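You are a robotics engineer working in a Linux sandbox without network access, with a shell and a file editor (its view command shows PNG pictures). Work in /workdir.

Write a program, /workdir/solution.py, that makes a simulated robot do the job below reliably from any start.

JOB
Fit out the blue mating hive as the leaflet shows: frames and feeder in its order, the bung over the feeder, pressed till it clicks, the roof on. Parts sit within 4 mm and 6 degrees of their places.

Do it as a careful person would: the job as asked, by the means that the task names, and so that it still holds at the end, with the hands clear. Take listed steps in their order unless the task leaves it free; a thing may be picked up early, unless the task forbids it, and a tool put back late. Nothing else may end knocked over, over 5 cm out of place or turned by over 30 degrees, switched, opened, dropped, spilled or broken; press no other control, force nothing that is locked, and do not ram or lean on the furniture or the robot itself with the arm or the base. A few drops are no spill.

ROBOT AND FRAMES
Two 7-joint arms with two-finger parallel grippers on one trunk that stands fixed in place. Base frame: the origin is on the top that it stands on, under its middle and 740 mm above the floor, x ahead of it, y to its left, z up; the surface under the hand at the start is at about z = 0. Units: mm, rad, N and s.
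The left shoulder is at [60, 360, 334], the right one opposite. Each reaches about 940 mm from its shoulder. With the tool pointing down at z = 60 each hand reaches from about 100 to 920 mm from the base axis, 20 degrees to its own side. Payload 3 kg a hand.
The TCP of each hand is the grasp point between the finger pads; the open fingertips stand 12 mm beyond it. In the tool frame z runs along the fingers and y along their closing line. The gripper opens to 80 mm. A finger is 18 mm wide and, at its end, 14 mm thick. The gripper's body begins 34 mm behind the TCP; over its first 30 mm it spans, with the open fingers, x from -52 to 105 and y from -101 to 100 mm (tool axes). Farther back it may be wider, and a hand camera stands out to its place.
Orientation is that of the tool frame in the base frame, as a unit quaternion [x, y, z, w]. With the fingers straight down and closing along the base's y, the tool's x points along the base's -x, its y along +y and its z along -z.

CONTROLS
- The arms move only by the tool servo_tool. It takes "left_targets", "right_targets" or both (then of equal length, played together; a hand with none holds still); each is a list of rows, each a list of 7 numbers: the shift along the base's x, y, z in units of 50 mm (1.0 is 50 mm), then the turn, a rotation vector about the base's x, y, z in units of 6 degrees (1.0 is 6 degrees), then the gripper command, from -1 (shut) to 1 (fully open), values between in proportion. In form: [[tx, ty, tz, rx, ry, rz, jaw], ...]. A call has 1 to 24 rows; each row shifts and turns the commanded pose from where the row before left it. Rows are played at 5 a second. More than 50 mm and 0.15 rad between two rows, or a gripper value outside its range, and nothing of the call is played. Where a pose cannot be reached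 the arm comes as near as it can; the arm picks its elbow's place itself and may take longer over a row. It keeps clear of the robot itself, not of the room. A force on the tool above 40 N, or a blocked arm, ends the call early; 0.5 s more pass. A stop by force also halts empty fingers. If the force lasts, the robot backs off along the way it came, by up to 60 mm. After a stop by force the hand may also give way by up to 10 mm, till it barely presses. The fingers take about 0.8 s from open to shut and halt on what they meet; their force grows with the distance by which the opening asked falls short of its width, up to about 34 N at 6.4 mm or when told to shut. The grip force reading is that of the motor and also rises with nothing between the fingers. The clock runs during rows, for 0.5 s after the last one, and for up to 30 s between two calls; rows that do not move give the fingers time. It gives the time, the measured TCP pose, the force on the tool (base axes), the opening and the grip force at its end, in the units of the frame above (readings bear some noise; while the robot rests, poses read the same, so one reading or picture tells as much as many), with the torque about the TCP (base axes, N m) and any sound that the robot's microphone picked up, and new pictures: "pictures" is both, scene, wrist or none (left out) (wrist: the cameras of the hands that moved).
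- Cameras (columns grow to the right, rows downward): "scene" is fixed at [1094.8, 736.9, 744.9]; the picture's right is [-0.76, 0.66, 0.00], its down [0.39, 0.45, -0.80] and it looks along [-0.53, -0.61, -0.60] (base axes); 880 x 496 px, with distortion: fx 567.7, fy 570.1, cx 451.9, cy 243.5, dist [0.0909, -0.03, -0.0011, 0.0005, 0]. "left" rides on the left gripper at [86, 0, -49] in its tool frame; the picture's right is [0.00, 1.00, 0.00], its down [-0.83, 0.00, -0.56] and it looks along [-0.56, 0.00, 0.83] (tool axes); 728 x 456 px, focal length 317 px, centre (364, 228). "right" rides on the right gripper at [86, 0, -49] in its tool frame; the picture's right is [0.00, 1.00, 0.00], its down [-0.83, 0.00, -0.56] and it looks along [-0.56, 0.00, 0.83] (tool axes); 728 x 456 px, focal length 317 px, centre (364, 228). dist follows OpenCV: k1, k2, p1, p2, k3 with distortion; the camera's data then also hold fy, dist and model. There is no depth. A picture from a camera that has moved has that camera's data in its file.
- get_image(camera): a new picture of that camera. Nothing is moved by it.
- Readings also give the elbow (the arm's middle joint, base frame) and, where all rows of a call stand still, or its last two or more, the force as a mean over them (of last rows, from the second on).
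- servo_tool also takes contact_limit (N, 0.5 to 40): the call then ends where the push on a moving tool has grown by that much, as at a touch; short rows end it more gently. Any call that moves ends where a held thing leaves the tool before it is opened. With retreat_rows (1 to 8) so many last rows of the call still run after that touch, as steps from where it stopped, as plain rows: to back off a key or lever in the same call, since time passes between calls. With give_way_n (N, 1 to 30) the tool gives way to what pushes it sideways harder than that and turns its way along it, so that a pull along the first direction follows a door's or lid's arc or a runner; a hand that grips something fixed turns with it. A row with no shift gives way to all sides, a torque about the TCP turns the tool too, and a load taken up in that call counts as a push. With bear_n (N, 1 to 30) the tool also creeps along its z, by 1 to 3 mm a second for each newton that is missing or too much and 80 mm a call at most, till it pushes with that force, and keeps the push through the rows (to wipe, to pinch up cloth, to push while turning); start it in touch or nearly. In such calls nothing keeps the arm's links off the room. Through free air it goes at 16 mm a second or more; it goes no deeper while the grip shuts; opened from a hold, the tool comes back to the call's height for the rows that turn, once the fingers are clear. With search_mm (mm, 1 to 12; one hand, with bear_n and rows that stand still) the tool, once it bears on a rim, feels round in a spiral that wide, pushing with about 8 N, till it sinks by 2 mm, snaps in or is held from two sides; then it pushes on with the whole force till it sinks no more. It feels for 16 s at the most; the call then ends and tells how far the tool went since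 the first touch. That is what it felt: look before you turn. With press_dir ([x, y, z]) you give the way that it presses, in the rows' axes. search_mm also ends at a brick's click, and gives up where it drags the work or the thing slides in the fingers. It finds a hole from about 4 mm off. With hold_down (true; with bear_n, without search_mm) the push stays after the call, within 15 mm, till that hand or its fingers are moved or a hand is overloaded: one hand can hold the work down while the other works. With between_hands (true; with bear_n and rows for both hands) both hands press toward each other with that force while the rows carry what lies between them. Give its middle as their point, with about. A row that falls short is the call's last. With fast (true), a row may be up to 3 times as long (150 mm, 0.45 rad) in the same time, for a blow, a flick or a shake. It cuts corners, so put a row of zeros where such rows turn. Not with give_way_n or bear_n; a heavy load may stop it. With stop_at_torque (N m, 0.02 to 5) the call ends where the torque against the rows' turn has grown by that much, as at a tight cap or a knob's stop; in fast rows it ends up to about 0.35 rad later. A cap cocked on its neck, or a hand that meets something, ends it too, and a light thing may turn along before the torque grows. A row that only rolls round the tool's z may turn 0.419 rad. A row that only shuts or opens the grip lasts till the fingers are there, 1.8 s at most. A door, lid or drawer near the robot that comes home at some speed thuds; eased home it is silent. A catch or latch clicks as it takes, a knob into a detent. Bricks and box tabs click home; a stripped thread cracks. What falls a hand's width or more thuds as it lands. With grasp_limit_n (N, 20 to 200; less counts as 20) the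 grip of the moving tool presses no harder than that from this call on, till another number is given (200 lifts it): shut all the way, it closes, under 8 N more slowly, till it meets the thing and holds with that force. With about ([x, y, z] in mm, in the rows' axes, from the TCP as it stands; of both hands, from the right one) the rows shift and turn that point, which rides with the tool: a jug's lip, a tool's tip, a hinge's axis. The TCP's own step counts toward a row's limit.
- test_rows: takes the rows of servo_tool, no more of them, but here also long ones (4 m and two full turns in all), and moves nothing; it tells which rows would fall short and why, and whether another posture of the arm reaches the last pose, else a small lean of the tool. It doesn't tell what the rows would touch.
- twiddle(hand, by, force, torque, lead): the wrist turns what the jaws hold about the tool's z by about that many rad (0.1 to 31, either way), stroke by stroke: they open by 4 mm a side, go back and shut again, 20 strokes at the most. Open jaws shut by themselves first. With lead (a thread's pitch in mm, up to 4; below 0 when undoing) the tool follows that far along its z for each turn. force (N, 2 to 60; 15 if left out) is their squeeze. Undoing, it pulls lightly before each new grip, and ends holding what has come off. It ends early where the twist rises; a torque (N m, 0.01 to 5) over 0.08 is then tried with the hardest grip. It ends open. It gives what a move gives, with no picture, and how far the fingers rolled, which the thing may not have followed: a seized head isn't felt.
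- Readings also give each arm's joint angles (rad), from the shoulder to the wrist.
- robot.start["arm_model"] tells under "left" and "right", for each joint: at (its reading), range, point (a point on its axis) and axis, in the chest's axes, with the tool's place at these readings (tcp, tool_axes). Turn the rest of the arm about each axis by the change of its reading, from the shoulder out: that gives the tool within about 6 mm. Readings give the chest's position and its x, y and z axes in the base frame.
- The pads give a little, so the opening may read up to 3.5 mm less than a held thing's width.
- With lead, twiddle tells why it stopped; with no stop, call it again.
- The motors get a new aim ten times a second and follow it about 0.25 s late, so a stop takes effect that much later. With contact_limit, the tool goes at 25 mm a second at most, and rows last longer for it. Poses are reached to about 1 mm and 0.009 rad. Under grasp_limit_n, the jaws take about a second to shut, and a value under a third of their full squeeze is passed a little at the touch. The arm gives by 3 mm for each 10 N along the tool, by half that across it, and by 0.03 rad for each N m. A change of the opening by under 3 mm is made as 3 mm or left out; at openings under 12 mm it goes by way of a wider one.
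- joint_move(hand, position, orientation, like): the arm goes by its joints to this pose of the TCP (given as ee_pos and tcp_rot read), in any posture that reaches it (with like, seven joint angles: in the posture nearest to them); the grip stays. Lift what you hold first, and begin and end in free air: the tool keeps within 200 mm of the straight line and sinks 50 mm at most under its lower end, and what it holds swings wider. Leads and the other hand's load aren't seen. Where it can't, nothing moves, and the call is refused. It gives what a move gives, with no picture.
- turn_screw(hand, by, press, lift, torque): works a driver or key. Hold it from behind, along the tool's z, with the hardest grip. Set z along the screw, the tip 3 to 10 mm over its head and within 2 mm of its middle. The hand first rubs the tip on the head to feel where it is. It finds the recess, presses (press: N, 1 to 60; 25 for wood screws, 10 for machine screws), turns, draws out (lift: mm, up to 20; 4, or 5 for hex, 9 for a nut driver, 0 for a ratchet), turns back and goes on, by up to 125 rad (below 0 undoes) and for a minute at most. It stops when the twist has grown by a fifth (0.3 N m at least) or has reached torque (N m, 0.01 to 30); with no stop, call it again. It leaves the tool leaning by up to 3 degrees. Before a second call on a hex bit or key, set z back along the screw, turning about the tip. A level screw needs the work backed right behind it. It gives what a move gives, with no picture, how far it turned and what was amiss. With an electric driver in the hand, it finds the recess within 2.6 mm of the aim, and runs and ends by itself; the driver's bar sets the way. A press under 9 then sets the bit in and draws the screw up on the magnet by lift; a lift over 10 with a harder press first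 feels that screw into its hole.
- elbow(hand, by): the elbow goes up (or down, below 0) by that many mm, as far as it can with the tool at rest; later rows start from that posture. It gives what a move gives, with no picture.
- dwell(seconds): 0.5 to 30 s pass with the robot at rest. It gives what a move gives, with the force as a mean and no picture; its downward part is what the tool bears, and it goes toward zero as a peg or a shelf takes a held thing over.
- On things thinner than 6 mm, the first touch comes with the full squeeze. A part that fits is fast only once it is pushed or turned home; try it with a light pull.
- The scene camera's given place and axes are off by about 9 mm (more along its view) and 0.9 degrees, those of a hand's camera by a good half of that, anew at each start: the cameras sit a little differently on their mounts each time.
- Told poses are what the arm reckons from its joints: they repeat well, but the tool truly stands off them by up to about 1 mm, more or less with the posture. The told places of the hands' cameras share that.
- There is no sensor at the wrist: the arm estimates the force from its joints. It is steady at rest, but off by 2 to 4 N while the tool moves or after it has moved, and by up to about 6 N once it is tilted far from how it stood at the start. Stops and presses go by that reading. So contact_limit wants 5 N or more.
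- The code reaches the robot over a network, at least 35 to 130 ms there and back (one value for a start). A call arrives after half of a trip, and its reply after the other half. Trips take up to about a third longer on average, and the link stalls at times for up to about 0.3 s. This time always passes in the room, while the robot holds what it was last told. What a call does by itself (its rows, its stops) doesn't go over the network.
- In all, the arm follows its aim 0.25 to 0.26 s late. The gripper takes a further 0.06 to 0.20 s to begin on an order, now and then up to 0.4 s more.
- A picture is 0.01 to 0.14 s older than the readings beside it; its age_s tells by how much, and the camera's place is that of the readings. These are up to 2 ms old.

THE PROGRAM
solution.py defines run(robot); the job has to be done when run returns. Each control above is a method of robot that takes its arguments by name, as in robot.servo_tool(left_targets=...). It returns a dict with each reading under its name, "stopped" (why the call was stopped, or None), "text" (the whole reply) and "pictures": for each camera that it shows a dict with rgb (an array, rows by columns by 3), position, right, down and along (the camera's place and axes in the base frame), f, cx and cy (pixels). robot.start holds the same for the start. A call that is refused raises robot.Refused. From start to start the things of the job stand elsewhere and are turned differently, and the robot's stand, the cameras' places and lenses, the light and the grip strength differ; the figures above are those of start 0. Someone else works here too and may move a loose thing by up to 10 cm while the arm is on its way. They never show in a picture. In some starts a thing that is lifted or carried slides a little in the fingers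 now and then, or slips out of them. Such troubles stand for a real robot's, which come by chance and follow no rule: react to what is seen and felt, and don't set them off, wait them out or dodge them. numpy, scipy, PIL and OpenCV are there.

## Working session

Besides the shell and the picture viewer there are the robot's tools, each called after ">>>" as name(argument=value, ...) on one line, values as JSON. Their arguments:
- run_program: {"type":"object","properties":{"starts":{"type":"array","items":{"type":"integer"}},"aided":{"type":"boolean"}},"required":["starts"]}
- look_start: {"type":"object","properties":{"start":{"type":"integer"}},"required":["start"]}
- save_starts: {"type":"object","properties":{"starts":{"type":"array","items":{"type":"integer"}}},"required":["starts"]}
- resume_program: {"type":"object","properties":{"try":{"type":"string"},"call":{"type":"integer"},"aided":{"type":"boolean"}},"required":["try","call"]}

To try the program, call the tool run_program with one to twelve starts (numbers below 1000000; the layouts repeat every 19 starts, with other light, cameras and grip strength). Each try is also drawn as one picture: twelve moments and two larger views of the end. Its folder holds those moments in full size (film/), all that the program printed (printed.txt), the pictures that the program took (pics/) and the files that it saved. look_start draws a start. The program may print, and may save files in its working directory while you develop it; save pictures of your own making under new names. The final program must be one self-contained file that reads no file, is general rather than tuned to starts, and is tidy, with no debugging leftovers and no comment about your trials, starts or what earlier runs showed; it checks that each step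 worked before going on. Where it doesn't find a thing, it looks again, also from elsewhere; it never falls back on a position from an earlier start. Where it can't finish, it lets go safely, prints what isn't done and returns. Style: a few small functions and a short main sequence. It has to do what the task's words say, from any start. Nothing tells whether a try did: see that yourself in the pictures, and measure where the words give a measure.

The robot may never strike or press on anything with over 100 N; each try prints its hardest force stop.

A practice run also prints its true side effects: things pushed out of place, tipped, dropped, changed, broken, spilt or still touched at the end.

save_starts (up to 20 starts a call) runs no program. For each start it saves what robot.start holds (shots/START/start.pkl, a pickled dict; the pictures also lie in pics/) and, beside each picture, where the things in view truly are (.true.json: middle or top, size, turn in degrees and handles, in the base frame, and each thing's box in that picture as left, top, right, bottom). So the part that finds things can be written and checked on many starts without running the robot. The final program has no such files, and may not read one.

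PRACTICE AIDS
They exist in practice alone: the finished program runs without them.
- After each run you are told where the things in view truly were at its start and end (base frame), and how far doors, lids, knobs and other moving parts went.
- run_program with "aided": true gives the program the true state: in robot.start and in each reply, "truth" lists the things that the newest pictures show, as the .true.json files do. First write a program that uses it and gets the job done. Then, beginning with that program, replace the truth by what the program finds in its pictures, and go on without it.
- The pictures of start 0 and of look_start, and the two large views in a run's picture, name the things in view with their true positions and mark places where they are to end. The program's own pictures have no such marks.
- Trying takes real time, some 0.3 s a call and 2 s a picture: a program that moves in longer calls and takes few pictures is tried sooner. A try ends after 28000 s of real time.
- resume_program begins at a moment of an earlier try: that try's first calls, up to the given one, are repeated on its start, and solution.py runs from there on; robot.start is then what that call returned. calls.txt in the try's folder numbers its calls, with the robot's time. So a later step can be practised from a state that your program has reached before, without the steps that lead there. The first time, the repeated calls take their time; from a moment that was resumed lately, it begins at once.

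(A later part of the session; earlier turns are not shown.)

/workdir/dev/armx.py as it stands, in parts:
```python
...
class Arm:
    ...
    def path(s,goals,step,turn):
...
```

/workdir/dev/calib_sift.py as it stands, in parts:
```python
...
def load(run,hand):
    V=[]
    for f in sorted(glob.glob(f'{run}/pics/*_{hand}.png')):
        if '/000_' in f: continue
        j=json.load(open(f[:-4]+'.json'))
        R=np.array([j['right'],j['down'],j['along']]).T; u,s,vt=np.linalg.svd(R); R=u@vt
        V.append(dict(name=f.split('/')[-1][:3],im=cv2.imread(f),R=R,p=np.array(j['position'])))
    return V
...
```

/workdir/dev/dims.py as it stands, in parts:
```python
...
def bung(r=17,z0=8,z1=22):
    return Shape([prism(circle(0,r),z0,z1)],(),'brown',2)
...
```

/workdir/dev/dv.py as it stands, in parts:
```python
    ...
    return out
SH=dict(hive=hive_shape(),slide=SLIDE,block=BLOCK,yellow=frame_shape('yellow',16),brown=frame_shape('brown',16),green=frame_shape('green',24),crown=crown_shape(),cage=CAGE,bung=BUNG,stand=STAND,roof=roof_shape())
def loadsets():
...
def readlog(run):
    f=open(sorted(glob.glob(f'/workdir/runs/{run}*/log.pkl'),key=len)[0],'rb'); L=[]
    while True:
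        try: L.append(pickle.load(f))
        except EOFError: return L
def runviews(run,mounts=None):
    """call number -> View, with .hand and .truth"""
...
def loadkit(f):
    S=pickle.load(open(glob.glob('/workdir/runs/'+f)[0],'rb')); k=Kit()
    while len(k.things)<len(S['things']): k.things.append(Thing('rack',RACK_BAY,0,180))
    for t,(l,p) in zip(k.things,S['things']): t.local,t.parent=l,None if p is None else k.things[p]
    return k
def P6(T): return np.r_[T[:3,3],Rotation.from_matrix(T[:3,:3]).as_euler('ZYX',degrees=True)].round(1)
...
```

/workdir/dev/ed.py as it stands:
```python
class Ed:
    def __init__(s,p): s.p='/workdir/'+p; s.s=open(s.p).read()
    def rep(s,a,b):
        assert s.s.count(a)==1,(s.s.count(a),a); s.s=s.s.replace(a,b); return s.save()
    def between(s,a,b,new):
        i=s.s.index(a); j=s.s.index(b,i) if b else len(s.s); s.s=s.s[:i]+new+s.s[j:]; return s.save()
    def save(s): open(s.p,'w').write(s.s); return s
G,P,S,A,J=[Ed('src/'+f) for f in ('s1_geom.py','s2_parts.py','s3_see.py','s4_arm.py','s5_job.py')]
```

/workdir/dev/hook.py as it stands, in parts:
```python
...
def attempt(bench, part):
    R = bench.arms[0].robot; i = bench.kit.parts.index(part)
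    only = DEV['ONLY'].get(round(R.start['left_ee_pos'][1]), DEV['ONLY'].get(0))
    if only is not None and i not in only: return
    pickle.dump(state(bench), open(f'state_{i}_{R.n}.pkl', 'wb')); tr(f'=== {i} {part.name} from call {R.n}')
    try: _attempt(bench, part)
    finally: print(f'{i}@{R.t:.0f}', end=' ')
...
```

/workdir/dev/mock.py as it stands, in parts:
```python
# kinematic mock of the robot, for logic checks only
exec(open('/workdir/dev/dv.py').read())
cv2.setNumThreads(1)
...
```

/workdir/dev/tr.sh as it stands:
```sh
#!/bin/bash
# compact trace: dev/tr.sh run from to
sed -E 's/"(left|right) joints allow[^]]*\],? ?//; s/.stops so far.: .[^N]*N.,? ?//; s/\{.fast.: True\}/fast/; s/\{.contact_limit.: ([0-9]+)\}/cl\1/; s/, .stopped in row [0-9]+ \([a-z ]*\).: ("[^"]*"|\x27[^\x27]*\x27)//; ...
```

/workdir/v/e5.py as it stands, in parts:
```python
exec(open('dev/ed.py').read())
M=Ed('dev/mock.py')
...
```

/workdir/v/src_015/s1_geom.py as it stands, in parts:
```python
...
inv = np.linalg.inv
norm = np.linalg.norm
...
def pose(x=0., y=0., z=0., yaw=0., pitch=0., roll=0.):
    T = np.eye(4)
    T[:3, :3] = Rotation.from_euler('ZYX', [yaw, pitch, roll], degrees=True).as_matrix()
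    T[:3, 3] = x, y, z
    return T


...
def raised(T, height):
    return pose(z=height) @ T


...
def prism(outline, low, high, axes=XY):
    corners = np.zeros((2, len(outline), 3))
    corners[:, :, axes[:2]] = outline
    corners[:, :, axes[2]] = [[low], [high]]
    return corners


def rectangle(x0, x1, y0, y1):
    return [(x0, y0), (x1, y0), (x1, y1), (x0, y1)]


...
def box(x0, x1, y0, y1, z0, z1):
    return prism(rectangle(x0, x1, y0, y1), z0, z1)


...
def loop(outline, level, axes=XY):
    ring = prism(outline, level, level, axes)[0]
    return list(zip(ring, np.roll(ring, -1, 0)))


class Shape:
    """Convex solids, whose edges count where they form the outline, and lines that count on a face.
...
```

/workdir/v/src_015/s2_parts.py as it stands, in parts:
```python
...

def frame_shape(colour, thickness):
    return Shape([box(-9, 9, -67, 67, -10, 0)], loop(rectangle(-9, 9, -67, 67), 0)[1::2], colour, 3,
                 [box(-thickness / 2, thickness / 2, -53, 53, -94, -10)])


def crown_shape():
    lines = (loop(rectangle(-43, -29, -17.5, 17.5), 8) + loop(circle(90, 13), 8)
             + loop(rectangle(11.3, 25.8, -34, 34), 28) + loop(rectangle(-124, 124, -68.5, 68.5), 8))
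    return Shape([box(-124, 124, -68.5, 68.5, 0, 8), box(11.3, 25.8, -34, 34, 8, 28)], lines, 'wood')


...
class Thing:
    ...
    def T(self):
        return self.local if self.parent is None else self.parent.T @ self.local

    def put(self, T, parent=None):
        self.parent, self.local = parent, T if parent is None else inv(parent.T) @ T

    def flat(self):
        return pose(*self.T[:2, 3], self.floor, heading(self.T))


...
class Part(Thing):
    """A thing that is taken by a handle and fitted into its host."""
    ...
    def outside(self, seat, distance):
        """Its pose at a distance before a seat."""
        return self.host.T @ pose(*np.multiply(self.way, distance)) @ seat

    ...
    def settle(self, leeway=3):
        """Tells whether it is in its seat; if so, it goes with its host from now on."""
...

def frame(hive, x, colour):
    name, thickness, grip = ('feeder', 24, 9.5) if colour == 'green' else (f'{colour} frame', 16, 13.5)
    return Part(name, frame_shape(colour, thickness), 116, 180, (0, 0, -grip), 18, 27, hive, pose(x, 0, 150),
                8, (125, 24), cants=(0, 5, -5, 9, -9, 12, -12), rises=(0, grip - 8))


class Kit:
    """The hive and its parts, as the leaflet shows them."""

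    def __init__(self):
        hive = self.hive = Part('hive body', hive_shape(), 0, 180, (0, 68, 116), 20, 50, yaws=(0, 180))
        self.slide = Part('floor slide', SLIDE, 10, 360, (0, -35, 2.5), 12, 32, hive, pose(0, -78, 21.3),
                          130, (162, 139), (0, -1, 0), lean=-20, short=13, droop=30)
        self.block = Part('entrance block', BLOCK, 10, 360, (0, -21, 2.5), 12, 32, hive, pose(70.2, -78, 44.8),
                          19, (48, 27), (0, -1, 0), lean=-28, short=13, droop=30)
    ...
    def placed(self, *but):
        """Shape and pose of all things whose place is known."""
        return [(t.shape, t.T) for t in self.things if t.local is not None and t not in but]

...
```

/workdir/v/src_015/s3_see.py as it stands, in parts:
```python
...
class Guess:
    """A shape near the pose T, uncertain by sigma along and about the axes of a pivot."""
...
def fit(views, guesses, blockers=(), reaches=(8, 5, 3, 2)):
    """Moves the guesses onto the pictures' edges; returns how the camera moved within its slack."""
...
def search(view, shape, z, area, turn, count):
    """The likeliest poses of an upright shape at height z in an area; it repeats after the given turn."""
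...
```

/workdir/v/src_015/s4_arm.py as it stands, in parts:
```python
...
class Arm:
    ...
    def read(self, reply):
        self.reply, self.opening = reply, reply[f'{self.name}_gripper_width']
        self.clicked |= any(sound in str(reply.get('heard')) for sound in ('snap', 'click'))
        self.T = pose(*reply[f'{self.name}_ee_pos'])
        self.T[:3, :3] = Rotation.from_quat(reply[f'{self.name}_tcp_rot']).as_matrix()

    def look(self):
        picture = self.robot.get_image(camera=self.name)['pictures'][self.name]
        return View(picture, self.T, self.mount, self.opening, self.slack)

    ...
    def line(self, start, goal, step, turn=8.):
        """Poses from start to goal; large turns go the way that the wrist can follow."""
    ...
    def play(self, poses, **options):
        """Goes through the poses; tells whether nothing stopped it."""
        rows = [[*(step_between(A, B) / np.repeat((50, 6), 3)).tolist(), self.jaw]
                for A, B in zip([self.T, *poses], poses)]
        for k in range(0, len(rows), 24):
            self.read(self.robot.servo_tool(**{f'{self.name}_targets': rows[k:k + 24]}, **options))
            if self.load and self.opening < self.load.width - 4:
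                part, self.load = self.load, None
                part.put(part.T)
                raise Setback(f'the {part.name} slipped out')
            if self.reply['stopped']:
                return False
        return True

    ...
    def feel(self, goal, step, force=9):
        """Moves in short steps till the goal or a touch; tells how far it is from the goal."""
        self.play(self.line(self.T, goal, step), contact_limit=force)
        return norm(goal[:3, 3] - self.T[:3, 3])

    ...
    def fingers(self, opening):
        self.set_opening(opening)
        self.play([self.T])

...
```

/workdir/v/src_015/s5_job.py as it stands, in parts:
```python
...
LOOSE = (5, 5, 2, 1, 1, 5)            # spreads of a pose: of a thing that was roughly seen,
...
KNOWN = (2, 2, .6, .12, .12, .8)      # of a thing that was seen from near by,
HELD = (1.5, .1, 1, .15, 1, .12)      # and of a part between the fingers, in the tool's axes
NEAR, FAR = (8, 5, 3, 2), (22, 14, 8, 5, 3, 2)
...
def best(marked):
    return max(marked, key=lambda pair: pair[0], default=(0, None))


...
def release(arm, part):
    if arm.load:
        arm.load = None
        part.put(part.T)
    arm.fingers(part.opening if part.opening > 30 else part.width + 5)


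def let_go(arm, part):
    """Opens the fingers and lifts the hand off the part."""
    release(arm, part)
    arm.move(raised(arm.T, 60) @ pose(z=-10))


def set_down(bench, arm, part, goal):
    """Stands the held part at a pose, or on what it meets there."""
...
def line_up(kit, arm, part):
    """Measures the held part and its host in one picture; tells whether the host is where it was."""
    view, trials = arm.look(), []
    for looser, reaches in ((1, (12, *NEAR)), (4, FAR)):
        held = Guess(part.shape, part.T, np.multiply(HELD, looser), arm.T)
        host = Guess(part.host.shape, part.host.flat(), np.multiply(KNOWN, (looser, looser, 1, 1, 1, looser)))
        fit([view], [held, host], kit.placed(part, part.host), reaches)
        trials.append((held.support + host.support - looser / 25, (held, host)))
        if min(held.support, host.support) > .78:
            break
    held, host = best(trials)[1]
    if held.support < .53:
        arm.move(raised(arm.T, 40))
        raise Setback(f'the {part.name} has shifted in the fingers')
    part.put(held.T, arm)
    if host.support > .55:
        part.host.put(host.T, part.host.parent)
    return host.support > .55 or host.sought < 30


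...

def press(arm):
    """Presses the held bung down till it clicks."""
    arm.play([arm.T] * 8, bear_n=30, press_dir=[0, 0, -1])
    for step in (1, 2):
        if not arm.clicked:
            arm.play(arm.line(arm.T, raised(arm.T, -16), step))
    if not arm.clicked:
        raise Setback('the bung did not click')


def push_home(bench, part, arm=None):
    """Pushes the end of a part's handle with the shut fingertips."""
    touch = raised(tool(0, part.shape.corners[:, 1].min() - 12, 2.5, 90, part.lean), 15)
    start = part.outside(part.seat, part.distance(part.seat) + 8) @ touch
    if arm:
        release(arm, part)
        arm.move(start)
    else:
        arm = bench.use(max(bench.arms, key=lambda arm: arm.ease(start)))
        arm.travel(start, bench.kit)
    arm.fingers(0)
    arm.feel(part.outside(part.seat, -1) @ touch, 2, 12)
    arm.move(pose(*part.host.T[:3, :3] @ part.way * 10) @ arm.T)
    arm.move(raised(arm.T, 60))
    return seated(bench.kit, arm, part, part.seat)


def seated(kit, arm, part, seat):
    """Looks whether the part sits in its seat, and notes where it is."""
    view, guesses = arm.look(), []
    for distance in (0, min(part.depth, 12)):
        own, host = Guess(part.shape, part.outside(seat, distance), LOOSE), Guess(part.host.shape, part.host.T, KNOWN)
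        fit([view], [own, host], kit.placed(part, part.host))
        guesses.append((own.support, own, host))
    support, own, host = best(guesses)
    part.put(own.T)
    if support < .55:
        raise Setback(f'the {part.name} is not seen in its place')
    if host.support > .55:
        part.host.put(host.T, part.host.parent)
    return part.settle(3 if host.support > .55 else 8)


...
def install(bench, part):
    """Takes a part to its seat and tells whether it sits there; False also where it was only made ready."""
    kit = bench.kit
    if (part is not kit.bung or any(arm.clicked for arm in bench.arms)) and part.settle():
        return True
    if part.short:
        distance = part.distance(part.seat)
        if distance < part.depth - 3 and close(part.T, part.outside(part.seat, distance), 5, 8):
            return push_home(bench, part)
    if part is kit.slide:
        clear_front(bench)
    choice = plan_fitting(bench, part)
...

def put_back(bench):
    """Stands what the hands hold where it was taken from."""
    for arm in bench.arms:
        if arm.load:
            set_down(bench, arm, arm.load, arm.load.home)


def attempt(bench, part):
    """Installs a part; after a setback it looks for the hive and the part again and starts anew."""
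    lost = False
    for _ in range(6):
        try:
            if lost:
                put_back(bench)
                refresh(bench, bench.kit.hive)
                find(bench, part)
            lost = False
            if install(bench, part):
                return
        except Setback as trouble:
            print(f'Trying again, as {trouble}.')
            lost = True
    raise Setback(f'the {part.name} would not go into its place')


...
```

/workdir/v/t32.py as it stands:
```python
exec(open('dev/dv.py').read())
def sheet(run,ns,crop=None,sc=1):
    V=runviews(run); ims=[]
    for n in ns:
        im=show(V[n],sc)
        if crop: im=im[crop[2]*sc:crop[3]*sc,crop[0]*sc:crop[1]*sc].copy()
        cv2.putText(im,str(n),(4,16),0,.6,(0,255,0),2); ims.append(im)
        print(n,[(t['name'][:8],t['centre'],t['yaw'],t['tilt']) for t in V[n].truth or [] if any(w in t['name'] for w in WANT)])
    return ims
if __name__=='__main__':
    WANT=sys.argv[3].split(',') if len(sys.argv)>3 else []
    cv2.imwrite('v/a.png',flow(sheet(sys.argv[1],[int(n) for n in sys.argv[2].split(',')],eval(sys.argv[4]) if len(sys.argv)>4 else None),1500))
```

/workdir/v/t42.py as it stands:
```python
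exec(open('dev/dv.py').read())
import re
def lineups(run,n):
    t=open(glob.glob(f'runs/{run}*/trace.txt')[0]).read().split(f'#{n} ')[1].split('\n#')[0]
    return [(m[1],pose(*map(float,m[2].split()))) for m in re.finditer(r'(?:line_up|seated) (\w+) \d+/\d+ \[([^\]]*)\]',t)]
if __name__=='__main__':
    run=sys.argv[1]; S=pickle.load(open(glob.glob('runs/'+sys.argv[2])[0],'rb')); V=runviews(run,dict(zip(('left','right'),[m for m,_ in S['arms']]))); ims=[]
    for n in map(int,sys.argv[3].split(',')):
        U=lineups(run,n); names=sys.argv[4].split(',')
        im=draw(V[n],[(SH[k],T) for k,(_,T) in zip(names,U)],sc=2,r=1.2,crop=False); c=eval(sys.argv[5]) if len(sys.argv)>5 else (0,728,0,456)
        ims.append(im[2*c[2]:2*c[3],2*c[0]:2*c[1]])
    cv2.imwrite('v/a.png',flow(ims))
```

```bash
cd /workdir && export OMP_NUM_THREADS=1 && cat > v/t56.py <<'E'
# things that moved while no hand was near
exec(open('dev/dv.py').read())
for d in sorted(os.path.dirname(f) for p in sys.argv[1:] for f in glob.glob('runs/'+p+'*/log.pkl')):
    run=d.split('/')[-1]; L=readlog(run); last={}; near=set()
    for n,(name,a,r) in enumerate(L):
        if 'left_ee_pos' in r:
            for k,(c,_,m) in last.items():
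                for h in ('left','right'):
                    if norm(np.subtract(c,r[h+'_ee_pos']))<(150 if 'body' in k or 'slide' in k else 75) and -.99>(a.get(h+'_targets') or [[0]])[-1][-1]: near.add(k)
        names=[t['name'] for t in r.get('truth') or []]
        for t in r.get('truth') or []:
            k=t['name']
            if names.count(k)>1 or 'wax' in k or 'comb' in k: continue
            if k in last and k not in near and norm(np.subtract(t['centre'],last[k][0]))>12: print(run,f'{last[k][2]}-{n}',k,last[k][:2],'->',t['centre'],t['yaw'],t.get('tilt'))
            last[k]=t['centre'],t['yaw'],n
E
python3 v/t56.py 009 010 015 | sed 's/\.0//g' | head -40
```

```text
009_start34 35-45 hive leaflet ([217, -89, 133], 97) -> [227, -105, 133] 93 0
009_start34 94-95 crown board ([544, 636, 24], 94) -> [516, 709, 23] 96 5
015_start50 26-27 entrance block ([605, 300, 20], 90) -> [576, 297, 20] 92 0
015_start50 270-271 hive roof ([567, -197, 49], 94) -> [573, -208, 49] 96 0
015_start50 249-271 left hive board ([532, -111, 33], 88) -> [536, -125, 33] 89 0
015_start50 274-275 hive roof ([551, -212, 49], 97) -> [536, -216, 49] 98 0
015_start52 234-235 hive roof ([507, -225, 49], -109) -> [563, -379, 49] -101 0
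015_start52 213-235 left hive board ([517, -98, 33], 88) -> [557, -253, 33] 96 0
015_start54 208-209 hive roof ([517, -391, 49], 174) -> [529, -363, 49] 174 0
015_start57 75-76 entrance block ([620, 115, 20], 1) -> [571, 106, 20] 1 0
015_start60 235-236 hive roof ([527, -187, 49], -169) -> [580, -320, 49] -165 0
015_start60 213-236 left hive board ([519, -144, 33], 101) -> [569, -280, 33] 105 0
```

```bash
cd /workdir && export OMP_NUM_THREADS=1 && W=130 dev/tr.sh 015_start57 30 100 | grep -v -E 'rel |line_up ' | cut -c1-130 | sed -n '1,75p'; python3 v/t32.py 015_start57 4,50,78 block,slide,body
```

```text
#30 t77 make_ready>shift>set_down>let_go>release>fingers r1 [612.3 36.4 26 89.9 -14.4 -0.1] F [0.4 -1 0.3] w 32 
#31 t78 make_ready>shift>set_down>let_go>move r4 [612.5 34.4 95.2 89.9 -14.4 -0.1] F [1.2 -0.6 -0.4] w 32 
#32 t83 take>use>park>travel r18 fast [319.8 -600.3 430.4 2.2 -0.3 0.2] F [1.7 -0.3 -0.1] w 32 
#33 t89 take>travel l20 fast [611.8 36.9 87 -89.8 -20.4 0] F [0.2 -0.3 0.3] w 32.1 
#34 take PIC left
 put take floor slide [612.9 2.6 11.1 -180 0.2 -0.5] mark 0.89
#35 t90 take>move l2 [613 37 63 -90.4 -19.4 0.2] F [0.6 -0.2 -0.5] w 32.1 
#36 t92 take>feel l7 cl9 [612.9 37.5 28.1 -90 -19.6 0.6] F [-0.4 -0.9 -0.9] w 32.1 
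#37 t93 take>fingers l1 [612.9 37.5 28.2 -90 -19.7 0.5] F [-0.1 -1 -0.9] w 12.1 
#38 t94 take l3 [613.2 37.9 52.3 -90 -19.6 0.6] F [0.4 -0.9 -0.3] w 0 {'stopped': 'r3 the held thing left the tool'}
#39 t99 refresh>look_down>travel l17 fast [423.9 -0.4 333.1 -0.1 29.9 0.1] F [2.1 -0.3 -0.2] w 80.1 
#40 refresh>look_down PIC left
 put refresh hive body [401.8 -3.6 0.1 90.6 0 0] mark 0.94
#41 t101 find><genexpr>>look_down>travel l8 fast [561.5 6.5 288.4 0.2 14.9 0] F [0.8 1.1 -0.1] w 80.1 
#42 find><genexpr>>look_down PIC left
 put find floor slide [615.6 5.1 9.4 -179.7 -0.1 0.2] mark 0.96
#43 t106 take>travel l14 fast [615.7 38.9 86.6 -89.8 -20.1 -0.1] F [0.4 -0.6 0.5] w 32 
#44 take PIC left
 put take floor slide [613.9 5.1 10.6 -179.9 0.2 -0.6] mark 0.90
#45 t107 take>move l2 [613.1 40.5 62.5 -90 -19.6 0.4] F [1 -0.9 -0.2] w 32 
#46 t109 take>feel l7 cl9 [614 39.6 27 -89.9 -19.2 0] F [0.1 0.1 -0.7] w 32 
#47 t110 take>fingers l1 [614.6 39.5 26.9 -89.9 -19.2 0] F [0.1 0 -0.6] w 12.1 
#48 t111 take l3 [614.6 40 51.2 -89.9 -19 0] F [0.7 0.2 -1.5] w 12.1 
#49 t117 insert>insert>travel l24 [678.2 -2.4 47.1 -179 -19.9 0.5] F [1.1 0.3 0.8] w 0 {'stopped': 'r24 the held thing left the to
#50 t122 refresh>look_down>travel l22 fast [422.9 -0.9 331.6 0 29.9 0.1] F [1.9 -0.7 -1.8] w 80.1 
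#51 refresh>look_down PIC left
 put refresh hive body [401.7 -3.5 0 90.7 0 0] mark 0.99
#52 t125 find><genexpr>>look_down>travel l8 fast [591.7 -0.3 289.2 -0.1 15.1 -0.1] F [0.7 0 -0.9] w 80.1 
#53 find><genexpr>>look_down PIC left
 put find floor slide [642.5 -5 10.7 89.8 0.1 0] mark 0.85
#54 t131 take>travel l21 fast [678 -4.9 87.9 179.9 -20 -0.1] F [2.1 -0.2 -0.5] w 31.8 
#55 take PIC left
 put take floor slide [642.9 -4.5 10.9 89.8 0.1 -0.6] mark 0.90
#56 t132 take>move l2 [677.5 -4.7 63.3 179.8 -19.2 0] F [1.8 0.4 0.2] w 31.8 
#57 t135 take>feel l8 cl9 [677.6 -4.7 27.4 179.8 -19.2 0] F [1.6 0.7 -0.6] w 31.8 
#58 t136 take>fingers l1 [677.8 -4.5 27.5 179.7 -19.6 0.4] F [1.4 0.2 -1.1] w 12.1 
#59 t137 take l3 [677.6 -4.6 51.9 179.9 -19.5 0.1] F [1.8 1.1 -2.5] w 12.1 
#60 t140 insert>insert>travel l8 [676.8 -0.3 37.1 -179.4 -20.3 0.4] F [0.4 0 -1] w 12.1 
#62 t141 insert>insert>move l3 [654 -1.7 38.4 -179.3 -19.9 -0.1] F [1.2 -0.9 -1.6] w 12.1 
#64 t142 insert>insert>enter_straight>move l2 [650.3 -0.8 38.9 -179.4 -19.7 -0.1] F [1.9 -1.2 -1.7] w 12.1 
#65 t144 insert>insert>enter_straight>feel l8 cl8 [636.8 -0.9 37.5 -179 -19.6 -0.2] F [1.2 -0.2 -1.4] w 12.1 
#66 t150 insert>insert>enter_straight>feel l24 cl9 [542.7 -2.9 37.8 -179 -19.5 -0.2] F [1.8 0 -1.1] w 12.1 
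#67 t151 insert>insert>enter_straight>feel l4 cl9 [527.2 -2.8 37.3 -179.1 -19.6 0.2] F [1 1 -0.8] w 12.1 
#68 t152 push_home>release>fingers l1 [527.2 -3.2 37.4 -179 -19.6 0.2] F [1 0 0.3] w 32 
#69 t154 push_home>move l3 [558 -2.3 39 -179 -19.6 0.2] F [1.1 -0.9 -0.3] w 32 
#70 t155 push_home>fingers l1 [558.3 -2 39.1 -179.2 -19.8 0] F [0.9 0.1 -0.2] w 0 
#71 t157 push_home>feel l11 cl12 [538.5 -1.8 40.2 -179.1 -20 0.1] F [5.2 -0.5 0.1] w 0 
#72 t158 push_home>move l2 [546 -2.4 39.4 -179.2 -20.3 0] F [1.1 -1.2 -0.3] w 0 
#73 t160 push_home>move l4 [546.4 -2.3 99.3 -179.2 -20 0.1] F [1.4 -1 -1.6] w 0 
#74 push_home>seated PIC left
 seated white 67/69 [479.8 -2.9 20.5 90.7 -0.1 -0.5] moved [0.3 -0.2 -1 -0.5 -0.1 -0.2]
 seated blue 277/295 [401.4 -3.5 0 90.6 0 0] moved [0.8 0.2 -0.1 0 0 -0.2]
 seated white 54/91 [488.7 -2.3 20.9 90.1 -0.3 -0.2] moved [0.8 2.9 -0.5 -0.2 -0.2 -0.7]
 seated blue 258/279 [401.5 -3.5 0.1 90.6 0 0] moved [0.7 0.2 -0.1 0 0 -0.2]
=== 1 entrance block from call 74
#75 t165 take>use>park>travel l21 fast [319.8 600.5 429.3 -2.4 -0.2 -0.1] F [0.7 -1 -0.4] w 0 
#76 t170 take>travel r20 fast [620.9 100.5 87.3 91.1 -27.9 -0.4] F [1.1 -1.3 0.5] w 32 
#77 take PIC right
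#78 t176 take>find><genexpr>>look_down>use>park>travel r20 fast [319.8 -599.7 429.7 2.7 -0.2 0.3] F [0.1 0.1 -0.5] w 32 
#79 t181 take>find><genexpr>>look_down>travel l15 fast [645.1 123.9 292 0 30.2 0.1] F [1.9 -0.4 -0.4] w 79.6 
#80 take>find><genexpr>>look_down PIC left
 put find entrance block [570.8 113.1 10.4 1.2 0.2 0.2] mark 0.89
#81 t185 refresh>look_down>travel l10 fast [423.4 -0.9 333 -0.1 30.2 0] F [1.7 -1 -0.6] w 79.6 
#82 refresh>look_down PIC left
 put refresh hive body [402 -3.9 0 90.5 0 0] mark 0.99
#83 t188 find><genexpr>>look_down>travel l9 fast [595.5 116.1 292.6 0.2 30 0.3] F [1.4 0.2 -0.1] w 79.6 
#84 find><genexpr>>look_down PIC left
 put find entrance block [570.9 112.6 10.8 1.2 0 0.3] mark 0.90
#85 t192 refresh>look_down>travel l9 fast [423.7 -0.9 333.1 0.1 29.8 -0.1] F [2.8 -0.2 -0.9] w 79.6 
#86 refresh>look_down PIC left
 put refresh hive body [401.9 -3.4 0 90.5 0 0] mark 0.98
#87 t194 find><genexpr>>look_down>travel l9 fast [595.7 115.6 291.6 0.1 29.8 -0.1] F [1.4 -0.3 -0.4] w 79.6 
#88 find><genexpr>>look_down PIC left
 put find entrance block [571.2 112.8 10.8 1.4 -0.2 0.3] mark 0.89
#89 t198 refresh>look_down>travel l9 fast [423.7 -1.4 333 -0.3 30.4 0] F [2.4 -0.2 0.1] w 79.6 
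4 [('hive bod', [410.0, -4.0, 79.0], 90.0, 0), ('floor sl', [612.0, -42.0, 21.0], -97.0, 0), ('entrance', [620.0, 115.0, 20.0], 1.0, 0)]Traceback (most recent call last):
  File "/workdir/v/t32.py", line 12, in <module>
    cv2.imwrite('v/a.png',flow(sheet(sys.argv[1],[int(n) for n in sys.argv[2].split(',')],eval(sys.argv[4]) if len(sys.argv)>4 else None),1500))
                               ~~~~~^^^^^^^^^^^^^^^^^^^^^^^^^^^^^^^^^^^^^^^^^^^^^^^^^^^^^^^^^^^^^^^^^^^^^^^^^^^^^^^^^^^^^^^^^^^^^^^^^^^^^
  File "/workdir/v/t32.py", line 5, in sheet
    im=show(V[n],sc)
            ~^^^
KeyError: 50
```

View /workdir/runs/015_start57/film/

```text
4.0M	/workdir/runs/015_start57/film/
352K	/workdir/runs/015_start57/film/00_0s.png
332K	/workdir/runs/015_start57/film/01_10s.png
336K	/workdir/runs/015_start57/film/02_33s.png
336K	/workdir/runs/015_start57/film/03_60s.png
336K	/workdir/runs/015_start57/film/04_76s.png
336K	/workdir/runs/015_start57/film/05_89s.png
336K	/workdir/runs/015_start57/film/06_107s.png
336K	/workdir/runs/015_start57/film/07_125s.png
332K	/workdir/runs/015_start57/film/08_140s.png
336K	/workdir/runs/015_start57/film/09_158s.png
336K	/workdir/runs/015_start57/film/10_192s.png
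348K	/workdir/runs/015_start57/film/11_213s.png
```

```bash
cd /workdir && export OMP_NUM_THREADS=1 && cat > v/ed1.py <<'E'
exec(open('dev/ed.py').read())
P.between('def frame_shape(','def crown_shape','''def frame_shape(colour):
    bar, trough = rectangle(-9, 9, -67, 67), rectangle(-11.8, 11.8, -53, 53)
    solids, sides = [prism(bar, -10, 0)], loop(bar, 0)[1::2]
    if colour != 'green':
        return Shape(solids, sides, colour, 3, [box(-8, 8, -53, 53, -94, -10)])
    return Shape(solids, sides + loop(rectangle(-5.35, 5.35, -19.8, 19.8), 0), colour, 3,
                 [prism(trough, -94, -11.5)], loop(trough, -11.5))


''')
P.between('def frame(hive','class Kit','''def frame(hive, x, colour):
    name, grip = ('feeder', 10) if colour == 'green' else (f'{colour} frame', 13.5)
    return Part(name, frame_shape(colour), 116, 180, (0, 0, -grip), 18, 23.5, hive, pose(x, 0, 150),
                8, (125, 24), cants=(0, 5, -5, 9, -9, 12, -12), rises=(0, grip - 8))


''')
J.rep("arm.fingers(part.opening if part.opening > 30 else part.width + 5)","arm.fingers(part.opening)")
J.between("    view, trials = arm.look(), []","        host = Guess(part.host.shape, part.host.flat()","""    view, trials = arm.look(), []
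    for sunk, looser in ((0, 1), (3, 1.5), (6, 1.5), (0, 4)):
        held = Guess(part.shape, raised(part.T, -sunk), np.multiply(HELD, looser), arm.T)
""")
J.rep("fit([view], [held, host], kit.placed(part, part.host), reaches)","fit([view], [held, host], kit.placed(part, part.host), FAR if looser > 2 else (12, *NEAR))")
J.between('def press(arm)','def push_home','''def press(arm, bung, seat):
    """Presses the held bung down and lets go of it; tells whether it clicked."""
    arm.play([arm.T] * 8, bear_n=30, press_dir=[0, 0, -1])
    for step in (1, 2):
        if not arm.clicked:
            arm.play(arm.line(arm.T, raised(arm.T, -16), step))
    let_go(arm, bung)
    if arm.clicked:
        bung.put(bung.outside(seat, 0), bung.host)
    return arm.clicked


''')
J.rep("if (part is not kit.bung or any(arm.clicked for arm in bench.arms)) and part.settle():","if part is not kit.bung and part.settle():")
J.rep("""        press(arm)
    let_go""","""        return press(arm, part, seat)
    let_go""")
J.between('def put_back','def attempt','''def put_back(bench):
    """Stands what the hands hold where it was taken from or, failing that, on what lies beneath it."""
    for arm in bench.arms:
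        if arm.load:
            with suppress(Setback):
                set_down(bench, arm, arm.load, arm.load.home)
        if arm.load:
            arm.feel(raised(arm.T, 15 - arm.T[2, 3]), 4, 7)
            let_go(arm, arm.load)


''')
D=Ed('dev/dv.py'); D.rep("yellow=frame_shape('yellow',16),brown=frame_shape('brown',16),green=frame_shape('green',24)","yellow=frame_shape('yellow'),brown=frame_shape('brown'),green=frame_shape('green')")
E
python3 v/ed1.py; grep -n "frame_shape" dev/*.py | cut -c1-100
cat > v/t57.py <<'E'
exec(open('v/t42.py').read().split("if __name__")[0])
SIG=dict(loose=LOOSE,a=(2,1.5,2,1,1,3),b=(1.5,1,1.5,1,1,3),c=(1.5,.7,2,1,1,3))
R={k:[] for k in SIG}
for s in range(50,62):
    run=f'015_start{s}'; t=open(f'runs/{run}/trace.txt').read()
    if '=== 8' not in t: continue
    V=runviews(run)
    for i in range(2,8):
        sec=t.split(f'=== {i}')[1].split(f'=== {i+1}')[0]; kit=loadkit(run+f'/state_{i+1}_*'); part=kit.parts[i]
        n=int(re.search(r'#(\d+) (\S*)seated PIC',sec)[1])
        for k,sg in SIG.items():
            o=[]
            for d in (0,8):
                own,host=Guess(part.shape,raised(part.T,d),np.array(sg)),Guess(part.host.shape,part.host.T,np.array(KNOWN))
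                fit([V[n]],[own,host],kit.placed(part,part.host)); e=P6(inv(host.T)@own.T); o+=[own.support,e[0]-part.seat[0,3],abs(e[1]),e[2]-150]
            R[k].append(o)
for k in SIG:
    r=np.array(R[k]); print(k,r.mean(0),r.max(0),'minsup',r[:,0].min().round(2),'minlead',(r[:,0]-r[:,4]).min().round(2))
E
python3 v/t57.py
```

```text
dev/dv.py:74:SH=dict(hive=hive_shape(),slide=SLIDE,block=BLOCK,yellow=frame_shape('yellow'),brown=fr
loose [ 0.91 -0.12  1.33  1.02  0.7  -0.02  0.75  6.57] [0.95 0.6  2.8  2.   0.9  0.5  3.6  8.4 ] minsup 0.81 minlead 0.03
a [ 0.91 -0.12  0.62  0.77  0.7  -0.02  0.41  6.68] [0.95 0.6  1.5  1.6  0.92 0.5  1.   8.6 ] minsup 0.8 minlead 0.0
b [ 0.91 -0.12  0.38  0.61  0.66 -0.02  0.35  7.28] [0.95 0.6  1.   1.4  0.85 0.5  1.   8.6 ] minsup 0.8 minlead 0.03
c [ 0.91 -0.12  0.32  0.69  0.69 -0.02  0.33  6.79] [0.95 0.6  0.9  1.5  0.92 0.5  1.   8.6 ] minsup 0.81 minlead 0.02
```

```bash
cd /workdir && export OMP_NUM_THREADS=1 && cat > v/ed2.py <<'E'
exec(open('dev/ed.py').read())
J.rep("""    for distance in (0, min(part.depth, 12)):
        own, host = Guess(part.shape, part.outside(seat, distance), LOOSE), Guess(part.host.shape, part.host.T, KNOWN)
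        fit([view], [own, host], kit.placed(part, part.host))
        guesses.append((own.support, own, host))
    support, own, host = best(guesses)
    part.put(own.T)
    if support < .55:
""","""    for distance in (0, 5, 10):
        own, host = Guess(part.shape, part.outside(seat, distance), PLACED), Guess(part.host.shape, part.host.T, KNOWN)
        fit([view], [own, host], kit.placed(part, part.host))
        guesses.append((own.support - distance / 150, (own, host)))
    own, host = best(guesses)[1]
    part.put(own.T)
    if own.support < .55:
""")
J.rep("HELD = (1.5,","PLACED = (1.5, 1, 1.5, 1, 1, 3)       # of a part that was let go in its host,\nHELD = (1.5,")
E
python3 v/ed2.py; cat dev/mock.py | head -140
```

```text
# kinematic mock of the robot, for logic checks only
exec(open('/workdir/dev/dv.py').read())
cv2.setNumThreads(1)
BLUE,WOOD,DARK,WHITE=(110,145,165),(195,135,70),(25,22,20),(235,222,195)
def model(n):
    if n=='hive':
        S=[(b,BLUE) for b in [box(-134,134,-78,-69.3,12,157),box(-134,134,69.3,78,12,157),box(-134,-124.8,-78,78,12,157),box(124.8,134,-78,78,12,157)]]
        S+=[(b,(85,115,130)) for b in [box(-133,133,-77.9,-58,12,138),box(-133,133,58,77.9,12,138),box(-133,-118,-77,77,12,149),box(118,133,-77,77,12,149)]]
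        S+=[(box(x+9.5,x+26.5 if x<90 else 120,*sorted((58.1*e,69*e)),130,149),(100,130,150)) for x in range(-126,91,36) for e in (-1,1)]
        return S+[(box(-130,130,-70,70,12.5,20),(90,80,70)),(box(-76.2,76.2,-78.05,-77,20.2,29.5),DARK),(box(34.6,105.8,-78.05,-77,44,61.6),DARK),(box(28.4,112,-95.5,-78,38,44),WOOD)]
    if n=='slide': return [(b,WHITE) for b in [prism(tongue(75.5,130,3.4,8),0,7.2),box(-40,40,-5,0,0,13),box(-6,6,-46,-5,0,21.5)]]
    if n=='block': return [(b,(180,62,44)) for b in [prism(tongue(35,19,2.6,3),9.5,13),prism(tongue(35,16.6,2.6,1),9.5,16),box(-35,10,0,18.5,0,9.5),box(26,35,0,18.5,0,9.5),box(-38.8,38.8,-4,0,9.5,20),box(-6,6,-28.8,-4,0,17.8)]]
    if n in('yellow','brown','green'):
        c=dict(yellow=(235,195,80),brown=(90,56,38),green=(75,130,60))[n]; t=12 if n=='green' else 8
        return [(box(-9,9,-67,67,-10,0),c),(box(-t,t,-53,53,-94,-10),tuple(.6*np.array(c)))]
    if n=='crown':
        ring=[prism([a[:2],b[:2],d[:2],c[:2]],0,8) for (a,b),(c,d) in zip(loop(circle(90,13),0),loop(circle(90,25),0))]
        return [(b,WOOD) for b in ring+[box(*xs,-68.5,68.5,0,8) for xs in ((-124,-43),(-29,76),(104,124))]+[box(-124,124,*ys,0,8) for ys in ((-68.5,-17.5),(17.5,68.5))]]+[(box(11.3,25.8,-34,34,8,28),(170,112,58))]
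    if n=='cage': return [(b,(225,105,35)) for b in [box(-6.5,6.5,-17,17,0,52.5),box(-11,11,-22,22,52.5,55.4),box(-6.2,6.2,-16,16,55.4,72)]]
    if n=='bung': return [(cone(8,20,17,17),(85,52,33)),(cone(20,22,17,15.7),(85,52,33)),(cone(0,8,11,12.5),(150,95,50))]
    if n=='stand': return [(b+[40,0,0],c) for b,c in [(box(-35,35,-24,24,0,66),(180,112,55)),(box(-120,40,-28,28,10,18),(150,95,48)),(box(-135,135,-190,35,0,10),(85,82,62)),(box(-17.5,17.5,-7,7,65,66.05),DARK)]]
    if n=='roof': return [(prism([(-92,22),(92,22),(92,24),(0,57),(-92,24)],-146,146,YZ),(135,118,92)),(box(-60,60,-7.7,7.7,54,78),WOOD),(box(-140,140,-86,86,0,22),BLUE)]
    if n=='rack': return [(box(-142,102,55,71,-116,-10),(160,100,50)),(box(-142,102,-71,-55,-116,-10),(160,100,50))]
    if n=='leaflet': return [(prism([(-96,0),(96,0),(70,265)],-210,210,YZ),WHITE)]
    if n=='mat': return [(box(-140,140,-80,80,0,10),(85,82,62))]
    if n=='finger': return [(box(-9,9,0,14,-3,12),(30,28,26)),(prism([(0,-3),(14,-3),(29,-30),(4,-30)],-11,11,YZ),(170,160,150))]
class Obj:
    def __init__(s,n,T):
        s.n,s.T,s.host=n,T,None; s.solids=[(b.reshape(-1,3),np.unique(ConvexHull(b.reshape(-1,3)).equations.round(6),axis=0),np.array(c,np.float32)) for b,c in model(n)]
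    def depth(s,P):
        L=apply(inv(s.T),P).T; return max(-(p[:,:3]@L+p[:,3:]).max(0).min() for _,p,_ in s.solids)
U,Vv=np.meshgrid((np.arange(728)-363.5)/317,(np.arange(456)-227.5)/317); RAY=np.dstack([U,Vv,np.ones_like(U)]).astype(np.float32)
def render(objs,eye,rng):
    d=RAY@eye[2,:3].astype(np.float32); Z=np.where(d<-1e-3,-eye[2,3]/np.minimum(d,-1e-3),1e5).astype(np.float32); im=np.empty((456,728,3),np.float32); im[:]=(170,122,68)
    for o in objs:
        E=inv(o.T)@eye
        for c,p,col in o.solids:
            q=apply(inv(E),c)
            if (q[:,2]<5).all(): continue
            if (q[:,2]<5).any(): a,b=np.array([0,0]),np.array([728,456])
            else:
                px=q[:,:2]/q[:,2:]*317+(363.5,227.5); a=np.maximum(px.min(0)-1,0).astype(int); b=np.minimum(px.max(0)+2,(728,456)).astype(int)
            if (b<=a).any(): continue
            sl=np.s_[a[1]:b[1],a[0]:b[0]]; R=RAY[sl]; n=(p[:,:3]@E[:3,:3]).astype(np.float32); off=(p[:,:3]@E[:3,3]+p[:,3]).astype(np.float32)
            ent=np.zeros(R.shape[:2],np.float32); lv=np.full(R.shape[:2],1e9,np.float32); face=np.zeros(R.shape[:2],np.int8)
            for k in range(len(p)):
                s=R[0,:,0]*n[k,0]+(R[:,0,1]*n[k,1]+n[k,2]+1e-9)[:,None]; s[s==0]=1e-9; t=-off[k]/s
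                m=(s<0)&(t>ent); ent[m]=t[m]; face[m]=k; lv=np.where(s>0,np.minimum(lv,t),lv)
            m=(ent<lv)&(ent<Z[sl])&(ent>1); N=p[:,:3]@o.T[:3,:3].T; sh=(.68+.32*N@[.25,.35,.9]).astype(np.float32)
            Z[sl][m]=ent[m]; im[sl][m]=col*sh[face[m]][:,None]
    return (cv2.GaussianBlur(im,(0,0),.8)+rng.normal(0,1.5,im.shape).astype(np.float32)).clip(0,255).astype(np.uint8)
HANDLE=dict(hive=((0,68,125),20),slide=((0,-30,12),12),block=((0,-19,10),12),yellow=((0,0,-4),18),brown=((0,0,-4),18),green=((0,0,-4),18),crown=((18.5,0,20),14.5),cage=((0,0,65),12.4),bung=((0,0,16),34),roof=((0,0,68),15.5))
class Mock:
    class Refused(Exception): pass
    def __init__(s,start,hook=None):
        s.rng=np.random.default_rng(start); d=pickle.load(open(f'/workdir/shots/{start%19}/start.pkl','rb')); s.t=0; s.calls=0; s.pics=0; s.hook=hook; s.notes=[]
        s.objs=[Obj(n,T) for n,T in truth(start)]; s.by={o.n:o for o in s.objs}
        s.objs+=[Obj('rack',s.by['green'].T.copy()),Obj('mat',pose(595,s.by['slide'].T[1,3]+90,0,90)),Obj('mat',s.by['crown'].T@pose(-30,10,-10))]; s.objs+=[Obj('leaflet',pose(219,s.by['stand'].T[1,3]-45,0,90))]; s.fing=[Obj('finger',np.eye(4)) for _ in range(2)]
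        s.A={}
        for h,side in (('left',1),('right',-1)):
            s.A[h]=dict(side=side,cmd=tool(*d[h+'_ee_pos']),T=tool(*d[h+'_ee_pos']),w=80.,load=None,yaw=0.,mount=CAMERA@twist(s.rng.normal(0,1,6)*[3,3,8,.35,.35,.35]))
        s.start=s.reply(None); s.start['pictures']={h:s.picture(h,False) for h in s.A}
    def note(s,*a):
        t=' '.join(map(str,a))
        if not s.notes or s.notes[-1]!=t: s.notes.append(t); print('   MOCK t=%.0f'%s.t,t)
    def picture(s,h,draw=True):
        a=s.A[h]; E=a['T']@CAMERA
        for f,turn in zip(s.fing,(0,180)): f.T=a['T']@pose(yaw=turn)@pose(y=a['w']/2)
        s.last=render(s.objs+s.fing,a['T']@a['mount'],s.rng) if draw else None
        return dict(rgb=s.last,position=E[:3,3],right=E[:3,0],down=E[:3,1],along=E[:3,2],f=317.,cx=364.,cy=228.)
    def get_image(s,camera): s.t+=.1; s.pics+=1; return dict(pictures={camera:s.picture(camera)})
    def reply(s,stopped,text=''):
        r=dict(stopped=stopped,text=text,time_s=s.t,heard=text or None)
        for h,a in s.A.items():
            b=np.degrees(np.arctan2(a['T'][1,3]-360*a['side'],a['T'][0,3]-60))
            r.update({h+'_ee_pos':a['T'][:3,3].round(1),h+'_tcp_rot':Rotation.from_matrix(a['T'][:3,:3]).as_quat().round(3),h+'_gripper_width':a['w']-(.5 if a['load'] else 0),h+'_force':[0,0,0],h+'_ft_torque':[0,0,0],h+'_grip_force':0,h+'_joint angles':[0]*6+[a['side']*np.radians(a['yaw']-b)]})
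        return r
    def moveobj(s,o,T):
        D=T@inv(o.T); o.T=T
        for q in s.objs:
            if q.host is o: s.moveobj(q,D@q.T)
    def seats(s,o):
        H,C=s.by['hive'],s.by['crown']
        if o.n in('yellow','brown','green'): return H,[pose(x,0,150,y) for x in range(-90,91,36) for y in (0,180)]
        return dict(slide=(H,[pose(0,-78,21.3)]),block=(H,[pose(70.2,-78,44.8)]),crown=(H,[pose(z=150)]),cage=(C,[pose(-36,0,-44.5,y) for y in (0,180)]),bung=(C,[pose(90)]),roof=(H,[pose(z=146,yaw=y) for y in (0,180)]),hive=(H,[]))[o.n]
    def release(s,o):
        H,S=s.seats(o)
        for seat in S:
            e=untwist(inv(H.T@seat)@o.T)
            if norm(e[:3])<17 and (norm(e[3:])<6 or o.n=='bung'):
                s.note('seat',o.n,seat[0,3],e.round(1)); o.host=H; o.T=H.T@seat@pose(y=min(0,e[1]) if o.n in('slide','block') else 0); return
        z=FLOOR[o.n] if o.n not in('yellow','brown','green','bung','cage') else o.T[2,3]
        if o.n=='block' and s.by['crown'].depth(apply(o.T,[[0,0,0]])*[1,1,0]+[0,0,14])>0: z=18
        s.note('down',o.n,o.T[:3,3].round(0),round(heading(o.T)),'drop %.1f'%(o.T[2,3]-z)); s.moveobj(o,pose(*o.T[:2,3],z,heading(o.T)))
    def servo_tool(s,left_targets=None,right_targets=None,fast=False,contact_limit=None,bear_n=None,search_mm=None,**kw):
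        h='left' if left_targets else 'right'; a=s.A[h]; rows=left_targets or right_targets; s.calls+=1; s.t+=.6; assert len(rows)<=24; json.dumps(rows); stopped=None
        for r in rows:
            r=np.array(r); k=3 if fast else 1; assert norm(r[:3])<=k and norm(r[3:6])*6<=8.59*k and abs(r[6])<=1,r
            T=a['cmd'].copy(); T[:3,3]+=r[:3]*50; T[:3,:3]=twist(np.r_[0,0,0,r[3:6]*6])[:3,:3]@T[:3,:3]; a['cmd']=T
            s.t+=max(.2,norm(r[:3])*2 if contact_limit else 0); old=a['T']
            if norm(r[:6])>1e-6: a['T']=T@twist(s.rng.normal(0,1,6)*[.15,.15,.15,.05,.05,.05])
            a['yaw']+=wrap(tool_angles(T)[0]-a['yaw']); sh=np.array([60,360*a['side'],334]); rel=a['side']*(a['yaw']-np.degrees(np.arctan2(T[1,3]-sh[1],T[0,3]-60)))
            x,y,z=apply(inv(T),sh); span=np.hypot(np.hypot(x,y)-88,z+207)
            if not -209<rel<119: s.note('!!wrist',h,round(rel,-1))
            if not 180<span<715: s.note('!!reach',h,round(span,-1))
            if norm(T[:3,3]-s.A['left' if h=='right' else 'right']['T'][:3,3])<330: s.note('!!arms near')
            if a['load']:
                o=a['load']; s.moveobj(o,a['T']@a['grip']); P=apply(o.T,SH[o.n].points); H,S=s.seats(o)
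                for q in s.objs:
                    if q is not o and q.host is not o and q.depth(P)>2.5 and not any(norm(apply(inv(H.T@seat),o.T[:3,3])[[0,2] if o.n in('slide','block') else [0,1]])<3 for seat in S) and not(q.n=='stand' and o.n=='cage'): s.note('!!load hits',o.n,q.n)
            w=(r[6]+1)*40
            if abs(w-a['w'])>.5 and (w>a['w'] or not a['load']):
                if norm(r[:6])<1e-6: s.t+=.5
                if a['load']: o=a['load']; a['load']=None; s.release(o)
                elif w<a['w']:
                    for o in s.objs:
                        if o.n in HANDLE:
                            c,wd=HANDLE[o.n]; p=apply(inv(a['T'])@o.T,c)
                            if abs(p[0])<15 and abs(p[1])<(a['w']-wd)/2+.1 and -6<p[2]<14 and w<wd:
                                G=inv(a['T'])@o.T; ax=G[:3,1 if o.n in('hive','roof') else 0]; ax=ax*np.sign(ax[1])
                                F=pose(*p)@(twist(np.r_[0,0,0,np.degrees(np.cross(ax,[0,1,0]))]) if o.n!='bung' else np.eye(4))@pose(*-p)
                                a['grip']=pose(y=-p[1])@F@G; a['load']=o; o.host=None; w=wd; s.note('grip',h,o.n,p.round(1),tool_angles(T).round(0)); break
                a['w']=w
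            P=np.vstack([apply(a['T'],np.vstack([HAND.points,finger_points(a['w'])])),Arm.wrist(type('A',(),dict(shoulder=sh)),a['T'])])
            if P[:,2].min()<3: s.note('!!table')
            for q in s.objs:
                if q is not a['load'] and (dq:=q.depth(P))>0:
                    if q.n in('slide','block') and q.host and a['w']<1:
                        while q.depth(P)>0 and apply(inv(q.host.T),q.T[:3,3])[1]<-78: q.T=q.T@pose(y=.2)
                    elif dq>.7: s.note('!!hand hits',q.n)
            if s.hook and (stopped:=s.hook(s,a)): break
        return s.reply(stopped,'a click' if bear_n and bear_n>20 else '')
    def dwell(s,seconds): s.t+=seconds; return s.reply(None)
if __name__=='__main__':
    for st in map(int,sys.argv[1:]):
        print('== start',st); m=Mock(st); t=time.time(); run(m)
        print('END',st,'sim %.0f calls %d pics %d real %.0f'%(m.t,m.calls,m.pics,time.time()-t),'seated',sum(o.host is not None for o in m.objs),'warn',sum('!!' in n for n in m.notes)); cv2.imwrite('/workdir/v/mock.png',m.last[...,::-1])
```

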